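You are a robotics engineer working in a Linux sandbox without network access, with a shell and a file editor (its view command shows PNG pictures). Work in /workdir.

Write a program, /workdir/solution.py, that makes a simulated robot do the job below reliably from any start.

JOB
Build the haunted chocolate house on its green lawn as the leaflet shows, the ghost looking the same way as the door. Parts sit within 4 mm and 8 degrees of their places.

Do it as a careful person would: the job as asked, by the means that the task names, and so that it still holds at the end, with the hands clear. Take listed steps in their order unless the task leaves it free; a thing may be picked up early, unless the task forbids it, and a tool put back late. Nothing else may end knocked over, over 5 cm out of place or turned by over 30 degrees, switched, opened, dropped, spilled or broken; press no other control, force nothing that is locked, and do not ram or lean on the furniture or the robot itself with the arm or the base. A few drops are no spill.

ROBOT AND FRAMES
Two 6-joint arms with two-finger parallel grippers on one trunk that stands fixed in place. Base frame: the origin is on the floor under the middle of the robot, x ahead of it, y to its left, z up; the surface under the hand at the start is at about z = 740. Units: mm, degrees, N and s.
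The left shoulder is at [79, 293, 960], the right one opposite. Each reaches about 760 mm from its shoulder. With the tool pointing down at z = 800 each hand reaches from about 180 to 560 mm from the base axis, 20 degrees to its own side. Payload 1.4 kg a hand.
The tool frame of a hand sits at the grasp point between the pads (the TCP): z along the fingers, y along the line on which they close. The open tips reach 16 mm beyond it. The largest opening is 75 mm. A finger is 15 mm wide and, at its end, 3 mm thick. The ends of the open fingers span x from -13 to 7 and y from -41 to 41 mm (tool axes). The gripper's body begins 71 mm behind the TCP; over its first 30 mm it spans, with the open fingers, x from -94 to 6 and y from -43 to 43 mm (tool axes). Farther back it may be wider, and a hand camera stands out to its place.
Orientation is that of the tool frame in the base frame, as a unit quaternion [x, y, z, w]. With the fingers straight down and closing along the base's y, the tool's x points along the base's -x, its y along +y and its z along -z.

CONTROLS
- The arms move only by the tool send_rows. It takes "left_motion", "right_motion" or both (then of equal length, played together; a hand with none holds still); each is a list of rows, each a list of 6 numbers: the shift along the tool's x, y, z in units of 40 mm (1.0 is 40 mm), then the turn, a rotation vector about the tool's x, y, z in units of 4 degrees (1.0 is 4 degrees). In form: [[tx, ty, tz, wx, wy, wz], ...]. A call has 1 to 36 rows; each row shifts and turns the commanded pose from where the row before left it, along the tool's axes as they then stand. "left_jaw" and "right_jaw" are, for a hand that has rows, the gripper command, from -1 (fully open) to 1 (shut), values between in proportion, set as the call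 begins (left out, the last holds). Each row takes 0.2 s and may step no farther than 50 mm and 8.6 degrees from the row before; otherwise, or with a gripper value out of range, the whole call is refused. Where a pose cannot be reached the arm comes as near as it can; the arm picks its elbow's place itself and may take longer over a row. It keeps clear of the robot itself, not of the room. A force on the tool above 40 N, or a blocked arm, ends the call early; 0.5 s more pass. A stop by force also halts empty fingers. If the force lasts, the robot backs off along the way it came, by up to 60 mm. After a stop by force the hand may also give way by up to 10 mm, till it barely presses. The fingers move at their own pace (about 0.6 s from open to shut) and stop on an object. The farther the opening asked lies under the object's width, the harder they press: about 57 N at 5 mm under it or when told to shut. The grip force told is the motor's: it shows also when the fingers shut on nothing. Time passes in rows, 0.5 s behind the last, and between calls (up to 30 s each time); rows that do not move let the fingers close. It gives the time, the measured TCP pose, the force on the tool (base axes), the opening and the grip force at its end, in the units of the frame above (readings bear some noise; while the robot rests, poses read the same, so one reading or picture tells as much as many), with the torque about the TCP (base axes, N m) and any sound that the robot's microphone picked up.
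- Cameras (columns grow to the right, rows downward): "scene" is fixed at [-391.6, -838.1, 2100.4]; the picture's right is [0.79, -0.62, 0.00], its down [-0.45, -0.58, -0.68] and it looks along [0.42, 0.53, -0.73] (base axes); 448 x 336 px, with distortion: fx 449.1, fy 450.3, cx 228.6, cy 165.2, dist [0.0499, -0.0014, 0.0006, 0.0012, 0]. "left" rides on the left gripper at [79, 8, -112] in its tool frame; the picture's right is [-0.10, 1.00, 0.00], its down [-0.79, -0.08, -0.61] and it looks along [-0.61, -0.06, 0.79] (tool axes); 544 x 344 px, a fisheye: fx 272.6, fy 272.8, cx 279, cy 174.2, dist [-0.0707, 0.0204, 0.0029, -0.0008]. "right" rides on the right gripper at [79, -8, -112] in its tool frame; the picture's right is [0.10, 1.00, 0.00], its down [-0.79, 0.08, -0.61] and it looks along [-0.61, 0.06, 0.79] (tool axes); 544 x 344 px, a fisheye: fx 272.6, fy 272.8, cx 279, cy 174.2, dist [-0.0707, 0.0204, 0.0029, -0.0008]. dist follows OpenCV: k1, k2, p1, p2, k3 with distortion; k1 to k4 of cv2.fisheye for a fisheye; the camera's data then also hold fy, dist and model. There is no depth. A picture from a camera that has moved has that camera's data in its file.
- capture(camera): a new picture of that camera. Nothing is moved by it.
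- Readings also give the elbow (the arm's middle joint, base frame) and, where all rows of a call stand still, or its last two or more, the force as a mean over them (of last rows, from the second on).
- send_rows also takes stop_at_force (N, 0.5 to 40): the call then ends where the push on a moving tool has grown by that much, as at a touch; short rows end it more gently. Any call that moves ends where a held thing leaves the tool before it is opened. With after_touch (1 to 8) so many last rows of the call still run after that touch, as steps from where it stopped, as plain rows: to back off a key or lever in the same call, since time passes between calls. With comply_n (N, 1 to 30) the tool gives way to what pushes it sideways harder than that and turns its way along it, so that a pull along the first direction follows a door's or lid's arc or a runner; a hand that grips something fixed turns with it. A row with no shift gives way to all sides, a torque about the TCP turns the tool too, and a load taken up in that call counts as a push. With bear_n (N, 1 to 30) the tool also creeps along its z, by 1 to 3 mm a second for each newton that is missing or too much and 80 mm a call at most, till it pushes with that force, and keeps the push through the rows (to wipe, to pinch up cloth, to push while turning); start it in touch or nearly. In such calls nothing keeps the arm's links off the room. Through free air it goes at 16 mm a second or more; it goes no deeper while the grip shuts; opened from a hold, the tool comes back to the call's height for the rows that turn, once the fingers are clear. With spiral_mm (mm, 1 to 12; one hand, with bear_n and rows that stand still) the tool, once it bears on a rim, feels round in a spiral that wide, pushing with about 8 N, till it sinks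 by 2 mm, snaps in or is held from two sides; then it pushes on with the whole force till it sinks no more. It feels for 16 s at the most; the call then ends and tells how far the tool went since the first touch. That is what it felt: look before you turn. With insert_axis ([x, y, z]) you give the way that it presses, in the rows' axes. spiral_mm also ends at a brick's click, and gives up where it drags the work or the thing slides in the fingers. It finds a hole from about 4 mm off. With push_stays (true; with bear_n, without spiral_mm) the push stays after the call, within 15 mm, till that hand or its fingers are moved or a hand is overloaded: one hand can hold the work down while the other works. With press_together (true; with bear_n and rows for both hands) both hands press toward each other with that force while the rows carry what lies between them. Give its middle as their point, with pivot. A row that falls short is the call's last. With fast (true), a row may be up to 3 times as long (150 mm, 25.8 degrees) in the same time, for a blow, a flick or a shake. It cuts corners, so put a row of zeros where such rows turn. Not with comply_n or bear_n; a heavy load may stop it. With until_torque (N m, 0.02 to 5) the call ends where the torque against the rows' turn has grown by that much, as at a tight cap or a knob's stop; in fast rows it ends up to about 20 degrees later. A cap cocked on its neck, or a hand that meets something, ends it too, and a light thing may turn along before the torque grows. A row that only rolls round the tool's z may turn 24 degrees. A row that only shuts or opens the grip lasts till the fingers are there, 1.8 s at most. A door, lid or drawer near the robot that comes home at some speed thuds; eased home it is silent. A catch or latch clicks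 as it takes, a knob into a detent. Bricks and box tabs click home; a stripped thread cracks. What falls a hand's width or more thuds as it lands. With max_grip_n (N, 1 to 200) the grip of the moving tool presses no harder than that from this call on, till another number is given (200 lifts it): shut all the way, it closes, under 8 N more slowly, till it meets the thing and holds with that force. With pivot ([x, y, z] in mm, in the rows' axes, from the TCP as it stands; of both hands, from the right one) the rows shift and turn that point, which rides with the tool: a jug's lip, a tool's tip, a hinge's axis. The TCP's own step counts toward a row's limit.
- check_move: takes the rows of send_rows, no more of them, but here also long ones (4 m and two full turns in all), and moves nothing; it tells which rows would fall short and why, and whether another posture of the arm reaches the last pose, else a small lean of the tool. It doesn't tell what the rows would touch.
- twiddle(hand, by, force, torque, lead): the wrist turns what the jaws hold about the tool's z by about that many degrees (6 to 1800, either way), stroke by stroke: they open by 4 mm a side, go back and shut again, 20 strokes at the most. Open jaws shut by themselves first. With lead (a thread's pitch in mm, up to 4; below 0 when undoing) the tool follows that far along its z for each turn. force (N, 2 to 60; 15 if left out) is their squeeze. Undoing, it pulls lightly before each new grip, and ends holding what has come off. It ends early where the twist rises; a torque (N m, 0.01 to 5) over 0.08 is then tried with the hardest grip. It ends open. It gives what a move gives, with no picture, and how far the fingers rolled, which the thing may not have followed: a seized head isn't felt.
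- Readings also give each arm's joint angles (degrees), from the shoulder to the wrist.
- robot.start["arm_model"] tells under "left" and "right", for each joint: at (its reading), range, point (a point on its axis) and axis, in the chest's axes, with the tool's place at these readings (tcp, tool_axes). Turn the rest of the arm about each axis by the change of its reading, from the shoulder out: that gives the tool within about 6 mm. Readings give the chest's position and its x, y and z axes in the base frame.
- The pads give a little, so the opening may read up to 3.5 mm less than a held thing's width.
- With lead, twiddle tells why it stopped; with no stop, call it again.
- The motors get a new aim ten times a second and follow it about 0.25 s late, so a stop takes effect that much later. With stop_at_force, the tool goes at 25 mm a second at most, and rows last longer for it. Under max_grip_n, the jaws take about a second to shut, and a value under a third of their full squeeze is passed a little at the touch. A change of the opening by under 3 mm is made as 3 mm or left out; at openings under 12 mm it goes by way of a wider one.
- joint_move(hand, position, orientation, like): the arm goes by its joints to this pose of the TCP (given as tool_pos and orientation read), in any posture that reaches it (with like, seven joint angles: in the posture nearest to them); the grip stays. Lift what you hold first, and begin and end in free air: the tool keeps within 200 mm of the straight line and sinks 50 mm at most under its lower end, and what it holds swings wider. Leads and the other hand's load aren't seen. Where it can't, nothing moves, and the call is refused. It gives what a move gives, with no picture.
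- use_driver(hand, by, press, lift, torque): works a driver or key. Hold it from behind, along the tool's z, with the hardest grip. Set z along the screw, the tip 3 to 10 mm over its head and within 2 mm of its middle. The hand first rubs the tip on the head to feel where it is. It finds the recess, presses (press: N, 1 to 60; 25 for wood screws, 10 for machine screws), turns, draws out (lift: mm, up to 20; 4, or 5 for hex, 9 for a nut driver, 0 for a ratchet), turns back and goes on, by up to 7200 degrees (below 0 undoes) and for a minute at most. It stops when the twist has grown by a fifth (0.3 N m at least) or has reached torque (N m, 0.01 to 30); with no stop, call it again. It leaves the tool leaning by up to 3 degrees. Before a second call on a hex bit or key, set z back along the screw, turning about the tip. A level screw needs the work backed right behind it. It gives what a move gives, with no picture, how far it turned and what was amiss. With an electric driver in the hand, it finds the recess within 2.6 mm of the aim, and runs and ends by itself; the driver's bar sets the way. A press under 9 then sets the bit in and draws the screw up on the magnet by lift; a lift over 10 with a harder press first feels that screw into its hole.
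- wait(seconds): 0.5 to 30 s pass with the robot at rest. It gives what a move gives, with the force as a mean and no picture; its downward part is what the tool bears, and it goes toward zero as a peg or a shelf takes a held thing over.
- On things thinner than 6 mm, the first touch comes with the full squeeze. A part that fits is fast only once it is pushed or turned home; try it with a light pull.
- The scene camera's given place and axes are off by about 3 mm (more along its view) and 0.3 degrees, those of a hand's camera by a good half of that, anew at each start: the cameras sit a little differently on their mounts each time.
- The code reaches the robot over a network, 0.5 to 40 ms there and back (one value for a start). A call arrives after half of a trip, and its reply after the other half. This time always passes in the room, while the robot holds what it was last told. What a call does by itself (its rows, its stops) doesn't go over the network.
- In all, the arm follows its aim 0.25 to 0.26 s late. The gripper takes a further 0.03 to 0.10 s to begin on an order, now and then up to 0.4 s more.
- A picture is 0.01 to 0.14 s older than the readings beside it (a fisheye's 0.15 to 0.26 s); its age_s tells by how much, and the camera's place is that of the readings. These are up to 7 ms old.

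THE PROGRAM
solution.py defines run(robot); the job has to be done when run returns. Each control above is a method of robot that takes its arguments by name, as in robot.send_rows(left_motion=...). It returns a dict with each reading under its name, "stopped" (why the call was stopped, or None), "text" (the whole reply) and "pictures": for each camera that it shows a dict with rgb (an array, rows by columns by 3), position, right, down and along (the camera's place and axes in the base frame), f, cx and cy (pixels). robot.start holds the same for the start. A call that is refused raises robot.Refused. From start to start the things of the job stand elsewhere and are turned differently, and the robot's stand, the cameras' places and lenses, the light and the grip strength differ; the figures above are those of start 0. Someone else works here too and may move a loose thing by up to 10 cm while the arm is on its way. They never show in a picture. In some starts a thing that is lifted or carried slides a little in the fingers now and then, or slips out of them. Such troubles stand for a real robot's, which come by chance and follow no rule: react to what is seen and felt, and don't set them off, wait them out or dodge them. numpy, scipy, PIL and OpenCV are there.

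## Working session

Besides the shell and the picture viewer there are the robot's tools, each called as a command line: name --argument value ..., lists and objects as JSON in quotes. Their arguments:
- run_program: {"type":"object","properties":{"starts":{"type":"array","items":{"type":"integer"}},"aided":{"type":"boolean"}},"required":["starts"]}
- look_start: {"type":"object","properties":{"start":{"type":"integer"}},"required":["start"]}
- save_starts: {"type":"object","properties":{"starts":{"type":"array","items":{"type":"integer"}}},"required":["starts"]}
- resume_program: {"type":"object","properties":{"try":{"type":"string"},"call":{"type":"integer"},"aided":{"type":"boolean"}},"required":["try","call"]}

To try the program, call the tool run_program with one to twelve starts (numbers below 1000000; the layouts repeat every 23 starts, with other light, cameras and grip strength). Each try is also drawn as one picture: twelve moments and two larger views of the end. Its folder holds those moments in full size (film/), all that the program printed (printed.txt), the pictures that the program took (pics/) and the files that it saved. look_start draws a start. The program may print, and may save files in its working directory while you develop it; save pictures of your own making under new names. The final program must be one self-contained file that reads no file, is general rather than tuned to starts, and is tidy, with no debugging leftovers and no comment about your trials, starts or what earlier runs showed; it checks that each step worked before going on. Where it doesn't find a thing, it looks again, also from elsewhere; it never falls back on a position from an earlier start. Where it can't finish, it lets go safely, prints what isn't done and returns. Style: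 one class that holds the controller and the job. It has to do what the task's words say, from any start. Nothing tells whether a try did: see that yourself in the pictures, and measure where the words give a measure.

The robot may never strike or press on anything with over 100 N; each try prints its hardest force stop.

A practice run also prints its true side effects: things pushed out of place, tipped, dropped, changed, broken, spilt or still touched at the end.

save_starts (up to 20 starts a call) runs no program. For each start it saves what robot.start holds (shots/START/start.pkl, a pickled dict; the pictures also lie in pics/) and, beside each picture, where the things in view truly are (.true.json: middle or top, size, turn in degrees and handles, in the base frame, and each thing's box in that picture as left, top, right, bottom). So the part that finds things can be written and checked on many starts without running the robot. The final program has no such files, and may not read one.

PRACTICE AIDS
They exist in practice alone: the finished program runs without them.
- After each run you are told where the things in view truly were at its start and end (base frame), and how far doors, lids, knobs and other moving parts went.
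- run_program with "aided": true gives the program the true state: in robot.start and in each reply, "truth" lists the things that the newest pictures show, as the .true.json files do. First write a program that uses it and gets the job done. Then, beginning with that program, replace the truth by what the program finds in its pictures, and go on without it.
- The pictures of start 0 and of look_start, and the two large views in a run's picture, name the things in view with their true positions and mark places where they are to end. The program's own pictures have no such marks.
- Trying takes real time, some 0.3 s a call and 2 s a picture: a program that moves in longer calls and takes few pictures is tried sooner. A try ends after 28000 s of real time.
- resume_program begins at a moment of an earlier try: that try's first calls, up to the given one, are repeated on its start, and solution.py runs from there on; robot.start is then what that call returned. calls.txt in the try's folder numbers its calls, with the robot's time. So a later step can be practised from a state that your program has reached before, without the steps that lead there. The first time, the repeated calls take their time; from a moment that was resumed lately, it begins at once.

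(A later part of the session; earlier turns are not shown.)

View /tmp/m.png

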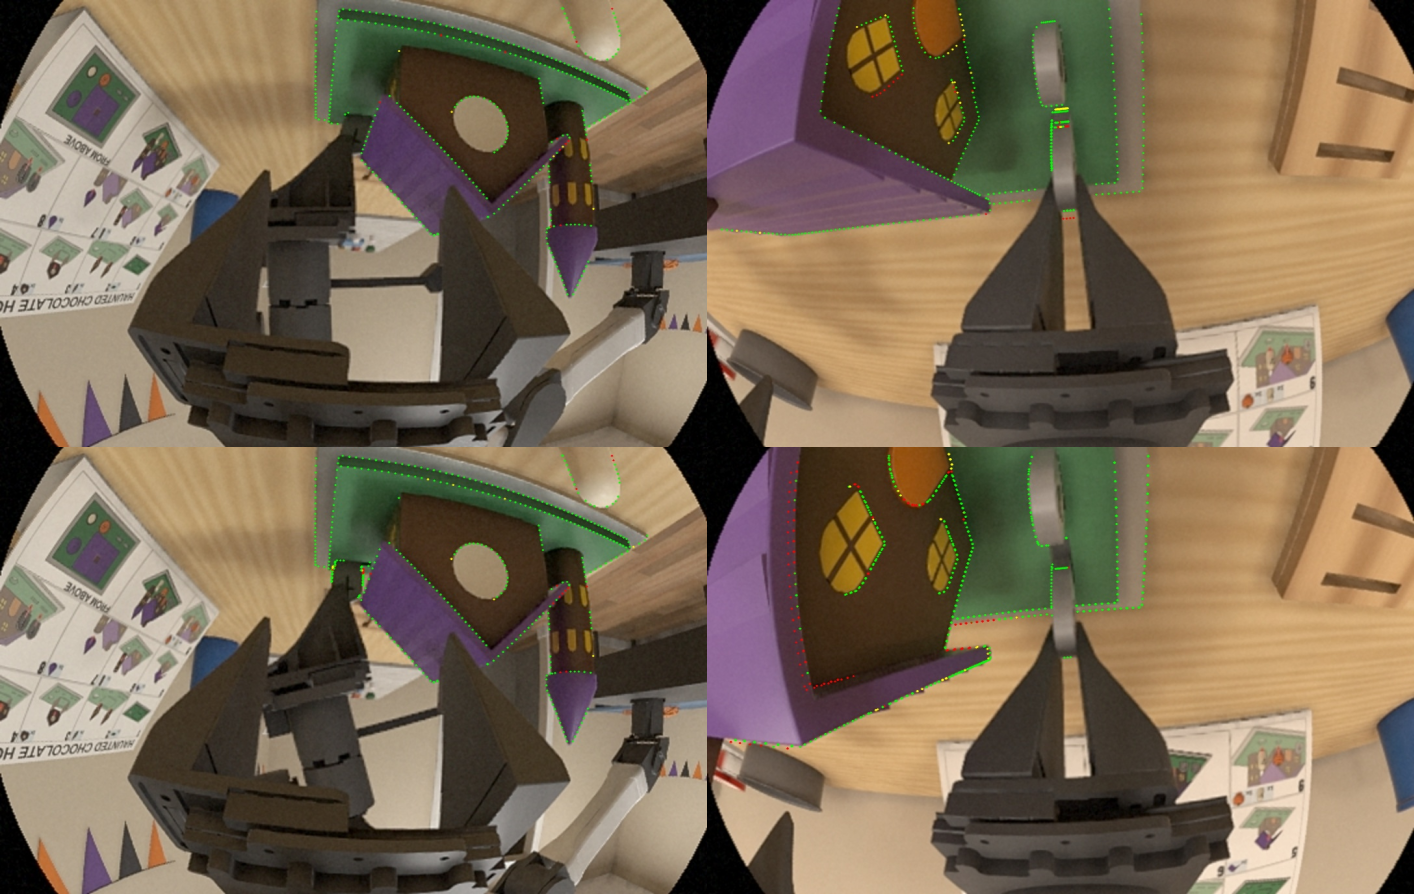

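```bash
cd /workdir && export OMP_NUM_THREADS=1 OPENBLAS_NUM_THREADS=1; cat > door.py <<'EOF'
from lk import *
import glob,re
Dev.say=lambda *a:None
wins=lambda:[window(-35.5, 31, 56), window(35.5, 31, 56), window(0, 69, 92)]
bare=model(*GABLE,marks=wins())
full=model(*GABLE,marks=wins()+[(plate([(14.5, 11)] + arc(14.5, 39), -5.5, 5.5), 'orange')])
data=[]
for run in sys.argv[2:]:
    L=open(f'runs/{run}/log.txt').read()
    ns=[int(m[1]) for m in re.finditer(r'\[(\d+) [\d.]+\]   look .*door:(\d+)/(\d+)',L) if int(m[3])>60]
    for n in ns[::max(1,len(ns)//14)]:
        b,arm=load(run,n);g=next(t for t in b.things if t.kind=='door gable');g.shape=bare;b.resting=True
        view=Builder.look(b,arm)
        if g.shown<40 or g.support<0.7: continue
        pose=between(b.place(arm.camera),b.place(g));g.shape=full
        line=b.outline(view,[g],2.0);line=b.select(line,line.inner==COLOUR['orange'])
        if len(line.owner)<8: continue
        m,q=find_edges(view,line.pixels,line.normals,line.inner,line.outer,4)
        rays=to_rays(view.lens,line.pixels+m[:,None]*line.normals)[q>0.2];inv=np.linalg.inv(pose)
        data.append((inv[:3,3],rays@inv[:3,:3].T,line.points[q>0.2]))
pickle.dump(data,open(sys.argv[1],'wb'))
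EOF
python door.py /tmp/d1.pkl 031_start{72,73,75,78,81} & python door.py /tmp/d2.pkl 031_start{77,79,82,83,80}; wait
cat > a.py <<'EOF'
import pickle,numpy as np
from scipy.optimize import least_squares
D=pickle.load(open('/tmp/d1.pkl','rb'))+pickle.load(open('/tmp/d2.pkl','rb'))
E=np.vstack([np.tile(e,(len(r),1)) for e,r,p in D]);R=np.vstack([r for e,r,p in D]);P=np.vstack([p for e,r,p in D])
print(len(D),len(E),(E[:,1]>0).sum())
def res(x,sel):
    w,c,h,b,p,grow=x;out=[]
    for y in (4.0,p):
        Q=E[sel]+R[sel]*((np.sign(E[sel,1])*y-E[sel,1])/R[sel,1])[:,None]
        u,z=np.abs(Q[:,0]),Q[:,2]
        d=np.where(z>c,(np.hypot(u/w,(z-c)/h)-1)*w,np.maximum(u-w,b-z));out.append(d)
    dist=np.linalg.norm(E[sel]-[0,0,30],axis=1)
    return np.min(out,0)*np.sqrt(np.abs(R[sel,1]))*272/dist-grow
for name,sel in (('all',E[:,1]!=0),('front',E[:,1]<0),('back',E[:,1]>0)):
    r=least_squares(res,[14,38,14,11,5.5,0],args=(sel,),loss='cauchy',f_scale=0.4);print(name,r.x.round(2),np.median(abs(r.fun)).round(2),'old',np.median(abs(res([14,38,14,11,6.6,0],sel))).round(2))
EOF
python a.py
```

```text
99 3171 418
all [13.1  37.76 16.42 13.17  5.77  1.35] 0.47 old 0.98
front [13.19 37.69 16.54 13.03  5.77  1.26] 0.45 old 0.95
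back [ 8.35 39.15  9.19 15.78  4.15  4.93] 0.5 old 1.09
```

```bash
cd /workdir && export OMP_NUM_THREADS=1 OPENBLAS_NUM_THREADS=1; cat >> a.py <<'EOF'
import cv2
dist=np.linalg.norm(E-[0,0,30],axis=1)
for name,sel in (('near',dist<210),('far',dist>=210)):
    r=least_squares(lambda x:res([*x,0],sel),[14,38,14,11,5.5],loss='cauchy',f_scale=0.4);print(name,sel.sum(),r.x.round(2),np.median(abs(r.fun)).round(2))
im=np.full((640,1500,3),255,np.uint8)
for k,sel in enumerate(((dist<210)&(abs(R[:,1])>.5),(dist>=210)&(dist<320)&(abs(R[:,1])>.5),(dist>=320)&(abs(R[:,1])>.5))):
    Q=E[sel]+R[sel]*((np.sign(E[sel,1])*5-E[sel,1])/R[sel,1])[:,None]
    for v in range(-20,21,5): cv2.line(im,(250+500*k+10*v,0),(250+500*k+10*v,640),(210,210,210))
    for v in range(0,61,5): cv2.line(im,(500*k+50,630-10*v),(500*k+450,630-10*v),(210,210,210));cv2.putText(im,str(v),(500*k+20,634-10*v),0,.4,(0,0,0))
    for q,r in zip(Q,R[sel]): cv2.circle(im,(int(250+500*k+10*q[0]),int(630-10*q[2])),1,(255,0,0) if r[0]>0 else (0,0,255),-1)
cv2.imwrite('/tmp/m.png',im)
EOF
python a.py | tail -2
```

```text
near 917 [14.41 37.91 16.91 10.16  5.64] 0.56
far 2254 [15.02 37.87 18.97 11.41  5.7 ] 0.45
```

View /tmp/m.png

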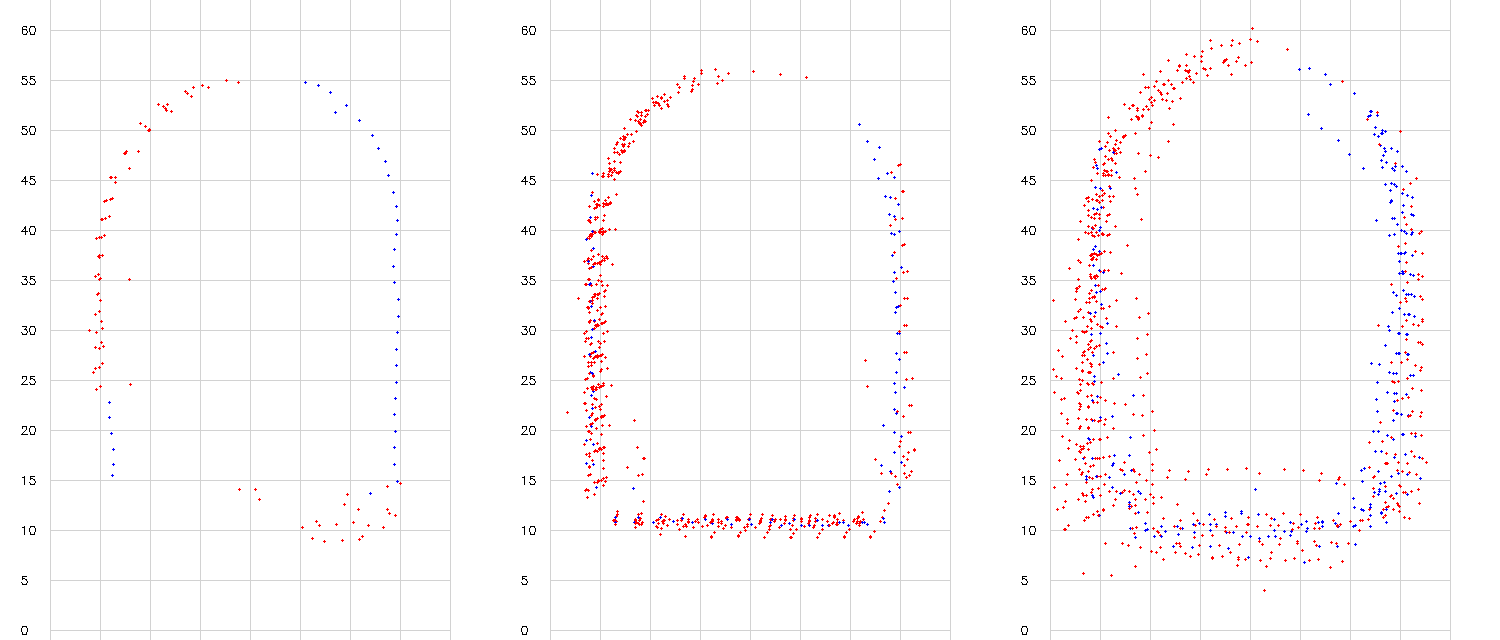

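```bash
cd /workdir && export OMP_NUM_THREADS=1 OPENBLAS_NUM_THREADS=1; (python rp.py door 031_start{72,73,74,75,76,77} > /tmp/o1.txt & python rp.py door 031_start{78,79,80,81,82,83} > /tmp/o2.txt; wait); cat /tmp/o1.txt /tmp/o2.txt | cut -c1-150
python - <<'EOF'
from ed import F
F('p1').sub("(plate([(14, 11)] + arc(14, 38), -6.6, -4), 'orange')","(plate([(14.8, 10.6)] + arc(14.8, 40.8), -5.5, 5.5), 'orange')")
EOF
(python rp.py door 031_start{72,73,74,75,76,77} > /tmp/o1.txt & python rp.py door 031_start{78,79,80,81,82,83} > /tmp/o2.txt; wait); cat /tmp/o1.txt /tmp/o2.txt | cut -c1-150
```

```text
start72 195 y [0 0 0 0 0 1 0] z [0 3 1 1 0 0 0] tilt -1.5
start73 215 y [-1  0  0  1  0  1] z [0 0 0 0 0 0] tilt -0.8
start74 198 y [0 1 1 1 1 1 1 1 1 1 2 2 1 1] z [-1 -1  0  0  0  0 -1 -1  0  0 -1 -1 -1 -1] tilt 0.1
start75 164 y [-1  0  0  1  0] z [0 0 0 0 0] tilt -0.2
start76 179 y [-1 -1 -1  0 -1] z [0 0 0 0 0] tilt -0.8
start77 189 y [0 0 0 1 0] z [-1 -2 -1 -1 -1] tilt -0.2
rms [0.5 0.9 0.7] >2: [0. 0. 0.] 42
start78 207 y [-1 -1  0  0 -1] z [ 1  0  0  0 -1] tilt -0.4
start79 161 y [-1 -1 -1 -1 -1] z [-1 -1 -1 -1 -1] tilt -2.1
start80 194 y [-1 -1 -1 -1 -1 -2 -1 -1 -2 -2 -2 -2 -2 -2] z [ 0  0  0 -1  0  0  0  0  0  0  0  0  0  0] tilt -2.2
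start80 356 y [-4 -3 -3 -2 -2 -2 -2 -3 -2 -2 -2 -2 -3 -3] z [0 0 0 0 0 0 0 0 0 0 0 0 0 0] tilt -3.2
start81 186 y [-1 -1  0 -1 -1] z [-1  0  0 -1  0] tilt -0.5
start82 243 y [ 0  0  0 -1] z [ 0  0 -1 -1] tilt -0.2
start83 181 y [-1  0 -1  0] z [ 0 -1 -1 -1] tilt -0.7
rms [0.6 1.7 0.5] >2: [0.  0.3 0. ] 51
start72 195 y [ 0 -1  0  0 -1  0 -1] z [0 2 1 0 0 0 0] tilt -1.4
start73 215 y [-1  0  0  0  0  0] z [0 0 0 0 0 0] tilt -0.8
start74 198 y [0 1 1 1 1 1 1 1 1 1 2 1 1 1] z [-1 -1  0  0  0  0 -1 -1  0  0 -1 -1 -1 -1] tilt 0.1
start75 164 y [-1  0  0  0  0] z [-1  0  0 -1  0] tilt -0.2
start76 179 y [-1 -1 -1  0 -1] z [-1  0  0  0  0] tilt -0.8
start77 189 y [0 0 0 1 0] z [-1 -2 -2 -1 -1] tilt -0.2
rms [0.5 0.8 0.7] >2: [0. 0. 0.] 42
start78 207 y [-1 -1  0  0 -1] z [ 1  0  0  0 -1] tilt -0.3
start79 161 y [-1 -1 -1 -1 -1] z [-1 -1 -1 -1 -1] tilt -2.2
start80 194 y [-1 -1 -1 -1 -1 -2 -1 -1 -2 -2 -2 -2 -2 -2] z [1 0 0 0 0 0 0 0 0 0 0 0 0 0] tilt -2.2
start80 356 y [-4 -3 -3 -2 -3 -2 -3 -3 -3 -3 -3 -3 -4 -4] z [0 0 0 0 0 0 0 0 0 0 0 0 0 0] tilt -3.3
start81 186 y [-1  0  0 -1 -1] z [-1  0  0 -1  0] tilt -0.5
start82 243 y [ 0  0  0 -1] z [ 0  0 -1 -1] tilt -0.2
start83 181 y [-1  0 -1  0] z [ 0 -1 -1  0] tilt -0.7
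rms [0.6 1.9 0.5] >2: [0.  0.3 0. ] 51
```

```bash
cd /workdir && export OMP_NUM_THREADS=1 OPENBLAS_NUM_THREADS=1; grep "camera" runs/031_start80/log.txt | head -3; grep -B1 "INSERT" runs/031_start80/log.txt | cut -c1-90 | paste - - - | cut -c1-140 | head -12; cat > a.py <<'EOF'
from lk import *
Dev.say=lambda *a:None
run='031_start80';ims=[]
for n in (198,202):
    b,arm=load(run,n);b.resting=True;th=arm.held
    print(as_step(th.pose@arm.grasp.pose), np.sqrt(np.diag(adjoint(th.pose)@b.covariance[th.span,th.span]@adjoint(th.pose).T)))
    view=Builder.look(b,arm,trusting=True);print(as_step(th.pose@arm.grasp.pose),th.support,th.shown)
    view.fits=[f for f in view.fits if th.number in f[0].owner][-1:]
    line,m,q,left=view.fits[0]
    im=draw(view,5)[100:1400,1000:1800];ims.append(cv2.resize(im,None,fx=.75,fy=.75,interpolation=cv2.INTER_AREA))
    keys={}
    for p,mm,qq,l,c in zip(line.points,m,q,left,line.crease):
        k=('crease' if c else 'edge','L' if p[1]<-3.9 else 'R' if p[1]>3.9 else 'M','x+' if p[0]>50 else 'x-' if p[0]<-50 else 'mid',int(p[2]//12*12) if abs(p[1])<3.9 or p[2]<10 else 'slope' if p[2]>68 else 'side')
        keys.setdefault(k,[]).append((l,qq))
    for k,v in keys.items(): print('  ',k,len(v),np.median(v,0).round(2))
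cv2.imwrite('/tmp/m.png',np.hstack(ims))
EOF
python a.py
```

```text
[0 0.0] camera left [0.3 0.7 0.9] 0.80
[0 0.0] camera right [-1.5  0.3  1.3] 0.80
[77 139.9]     in hand [ 0.1  0.  -0.5  0.1 -0.3  0. ]	[77 139.9] INSERT side wall	--
[111 190.7]     in hand [ 2.5 -0.   3.  -0.2 -3.8 -0. ]	[111 190.7] INSERT side wall	--
[164 269.6]     in hand [-0.2  0.  -2.3 -0.3 -0.1  0.1]	[164 269.6] INSERT moon gable	--
[198 318.4]     in hand [-0.4 -0.7 -2.4  0.7 -0.7  1. ]	[198 318.4] INSERT door gable	--
[360 465.7]     in hand [ 0.4 -1.9  1.1  1.9 -3.3  3. ] to seat [ -1.9 -22.3  59.1   1.2  	[360 465.7] INSERT door gable	--
[534 662.4]     in hand [-0.4  0.2 -2.8  0.6  0.1 -0.9]	[534 662.4] INSERT tower	--
[604 745.5]     in hand [ 0.8 -0.1  0.1 -0.2 -1.4 -0.3]	[604 745.5] INSERT spire	--
[676 836.9]     in hand [ 0.2  0.1 -2.1 -0.4  0.1  0.6]	[676 836.9] INSERT tombstone	--
[717 900.8]     in hand [ 0.7  0.1 -0.6  0.  -0.4  0.4]	[717 900.8] INSERT tombstone	--
[758 961.2]     in hand [-0.4 -0.  -1.4  0.1  0.2 -0.1]	[758 961.2] INSERT pumpkin	--
[807 1028.1]     in hand [ 0.6 -0.1 -1.4  0.1  1.3 -0.2]	[807 1028.1] INSERT ghost	
[ 0.7  0.1 -1.1 -0.2  0.   0.9] [1.6 0.5 1.7 0.5 0.5 0.4]
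[-0.4 -0.7 -2.4  0.7 -0.7  1. ] 0.971830985915493 71
   ('edge', 'L', 'x-', 'side') 12 [-0.1  0.5]
   ('crease', 'M', 'x-', 60) 15 [0.  0.7]
   ('edge', 'M', 'x-', 0) 11 [-0.2  0.6]
   ('edge', 'L', 'x-', 'slope') 5 [0.1 0.4]
   ('edge', 'L', 'mid', 'slope') 21 [-0.1  0.2]
   ('edge', 'M', 'mid', 108) 7 [0.  0.5]
[ 0.  -0.8 -0.7  0.8 -1.1  1.2] [0.9 0.3 1.1 0.3 0.4 0.3]
[ 0.6 -1.   0.7  1.1 -2.   1.3] 0.9111111111111111 90
   ('edge', 'L', 'x-', 'side') 14 [-0.5  0.3]
   ('crease', 'M', 'x-', 60) 15 [0.3 0.7]
   ('edge', 'M', 'x-', 0) 10 [-0.2  0.8]
   ('edge', 'R', 'mid', 0) 10 [-0.8  0.1]
   ('edge', 'R', 'x-', 0) 2 [-0.2  0.6]
   ('edge', 'L', 'x-', 'slope') 5 [0.3 0.3]
   ('edge', 'L', 'mid', 'slope') 26 [-0.2  0.2]
   ('edge', 'M', 'mid', 108) 8 [0.1 0.4]
```

View /tmp/m.png

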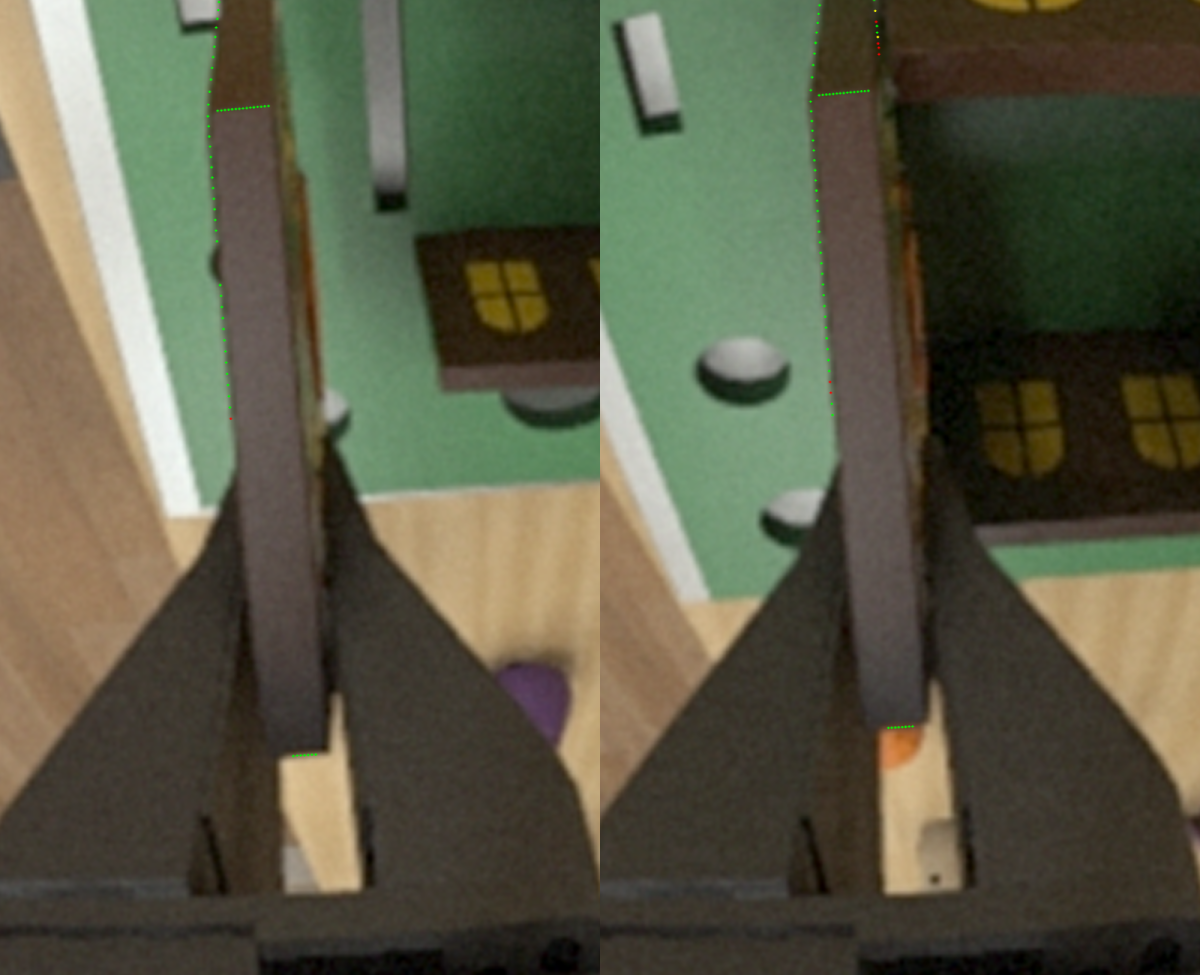

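```bash
cd /workdir && export OMP_NUM_THREADS=1 OPENBLAS_NUM_THREADS=1; cat > a.py <<'EOF'
from lk import *
import re
Dev.say=lambda *a:None
for run in sys.argv[1:]:
  L=open(f'runs/{run}/log.txt').read()
  for m in re.finditer(r'\[(\d+) [\d.]+\] INSERT (door|moon)',L):
    n=int(m[1]);b,arm=load(run,n);b.resting=True;th=arm.held
    s=as_step(th.pose@arm.grasp.pose);s0=s.copy();s[[1,3,5]]=0;th.pose=as_pose(s)@np.linalg.inv(arm.grasp.pose)
    view=Builder.make_view(b,arm,b.robot.r.pic);line=b.outline(view,[th]);mm,q=find_edges(view,line.pixels,line.normals,line.inner,line.outer,4)
    keys={}
    for p,l,qq,c in zip(line.points,mm,q,line.crease):
        if abs(p[1])>3.9: keys.setdefault(('L' if p[1]<0 else 'R')+('side' if p[2]<68 and p[2]>10 else 'bot' if p[2]<=10 else 'sl%d'%(p[2]//10)),[]).append((l,qq))
    print(run[-2:],m[2],arm.hand[0],'lean %.0f'%np.degrees(np.arcsin(arm.grasp.pose[2,0])),s0[[1,3,5]],' '.join('%s:%.1f/%.1f'%(k,*np.median(v,0)) for k,v in sorted(keys.items()) if len(v)>2))
EOF
python a.py 031_start{80,72,73,74,75,77,79,81}
```

```text
80 moon l lean -32 [ 0.1 -0.1 -0.1] Lside:-0.3/0.8 Lsl7:0.0/0.2 Lsl8:0.1/0.8
80 door l lean -16 [ 0.1 -0.2  0.9] Lside:-0.7/0.5 Lsl7:-0.0/0.4 Lsl8:0.1/0.2 Lsl9:0.2/0.1
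80 door l lean -16 [-2.1  2.   3.1] Lside:-0.4/0.5 Lsl7:-0.9/0.5 Lsl8:-0.6/0.3 Lsl9:-1.1/0.3
72 moon l lean 16 [-0.   0.2  0.2] Lsl6:0.3/0.8 Lsl7:0.3/0.8 Lsl8:0.1/0.8 Lsl9:0.5/0.7
72 door l lean 8 [ 0.1 -0.5  0.3] Lside:-3.1/0.0 Lsl7:0.0/0.6 Lsl8:-0.0/0.8 Lsl9:-0.1/0.9
73 moon l lean -16 [ 0.1 -1.9  0.4] Lbot:-0.5/0.6 Rside:-0.1/0.7 Rsl7:0.9/0.7 Rsl8:1.3/0.5 Rsl9:0.9/0.7
73 door l lean -16 [ 0.1 -0.5  0.2] Rside:-0.3/0.7 Rsl7:1.0/0.0 Rsl8:1.2/0.7 Rsl9:1.1/0.7
74 moon l lean -56 [ 0.1 -0.5  0.3] Rside:-1.4/0.8 Rsl7:-0.9/0.4
74 door l lean 0 [ 0.1 -0.3 -0.7] Lside:0.4/0.8 Lsl7:-0.5/0.9 Lsl8:-0.5/0.9 Lsl9:-0.5/0.9
75 moon l lean -16 [ 0.  -1.4  0. ] Rside:-0.8/0.8 Rsl7:-0.3/0.6 Rsl8:0.1/0.5 Rsl9:-0.5/0.5
75 door l lean -16 [ 0.1 -0.2 -0.2] Rside:-0.6/0.8 Rsl7:-0.0/0.7 Rsl8:-0.4/0.6 Rsl9:-0.4/0.6
77 moon l lean -16 [ 0.  -0.8  0.6] Lside:-0.8/0.8 Lsl7:1.9/0.7 Lsl9:-0.5/0.5
77 door l lean -16 [ 0.1 -0.1 -0.3] Lside:-0.7/0.8 Lsl7:-0.5/0.9 Lsl8:-0.4/0.8 Lsl9:0.0/0.7
79 moon l lean -16 [ 0.  -0.4  0. ] Lside:0.0/0.8 Lsl7:0.1/0.8 Lsl8:0.4/0.4 Lsl9:-1.3/0.4
79 door l lean -8 [ 0.   0.  -0.6] Rside:-0.6/0.7 Rsl7:-0.3/0.8 Rsl8:-0.1/0.8 Rsl9:-0.3/0.7
81 moon l lean -24 [ 0.1 -1.5  0.5] Rside:-0.9/0.8 Rsl7:-0.3/0.4 Rsl8:-0.8/0.5
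81 door l lean -16 [ 0.1  1.2 -2.1] Rside:-1.3/0.8 Rsl7:-0.4/0.6 Rsl8:-0.7/0.5 Rsl9:-0.5/0.5
```

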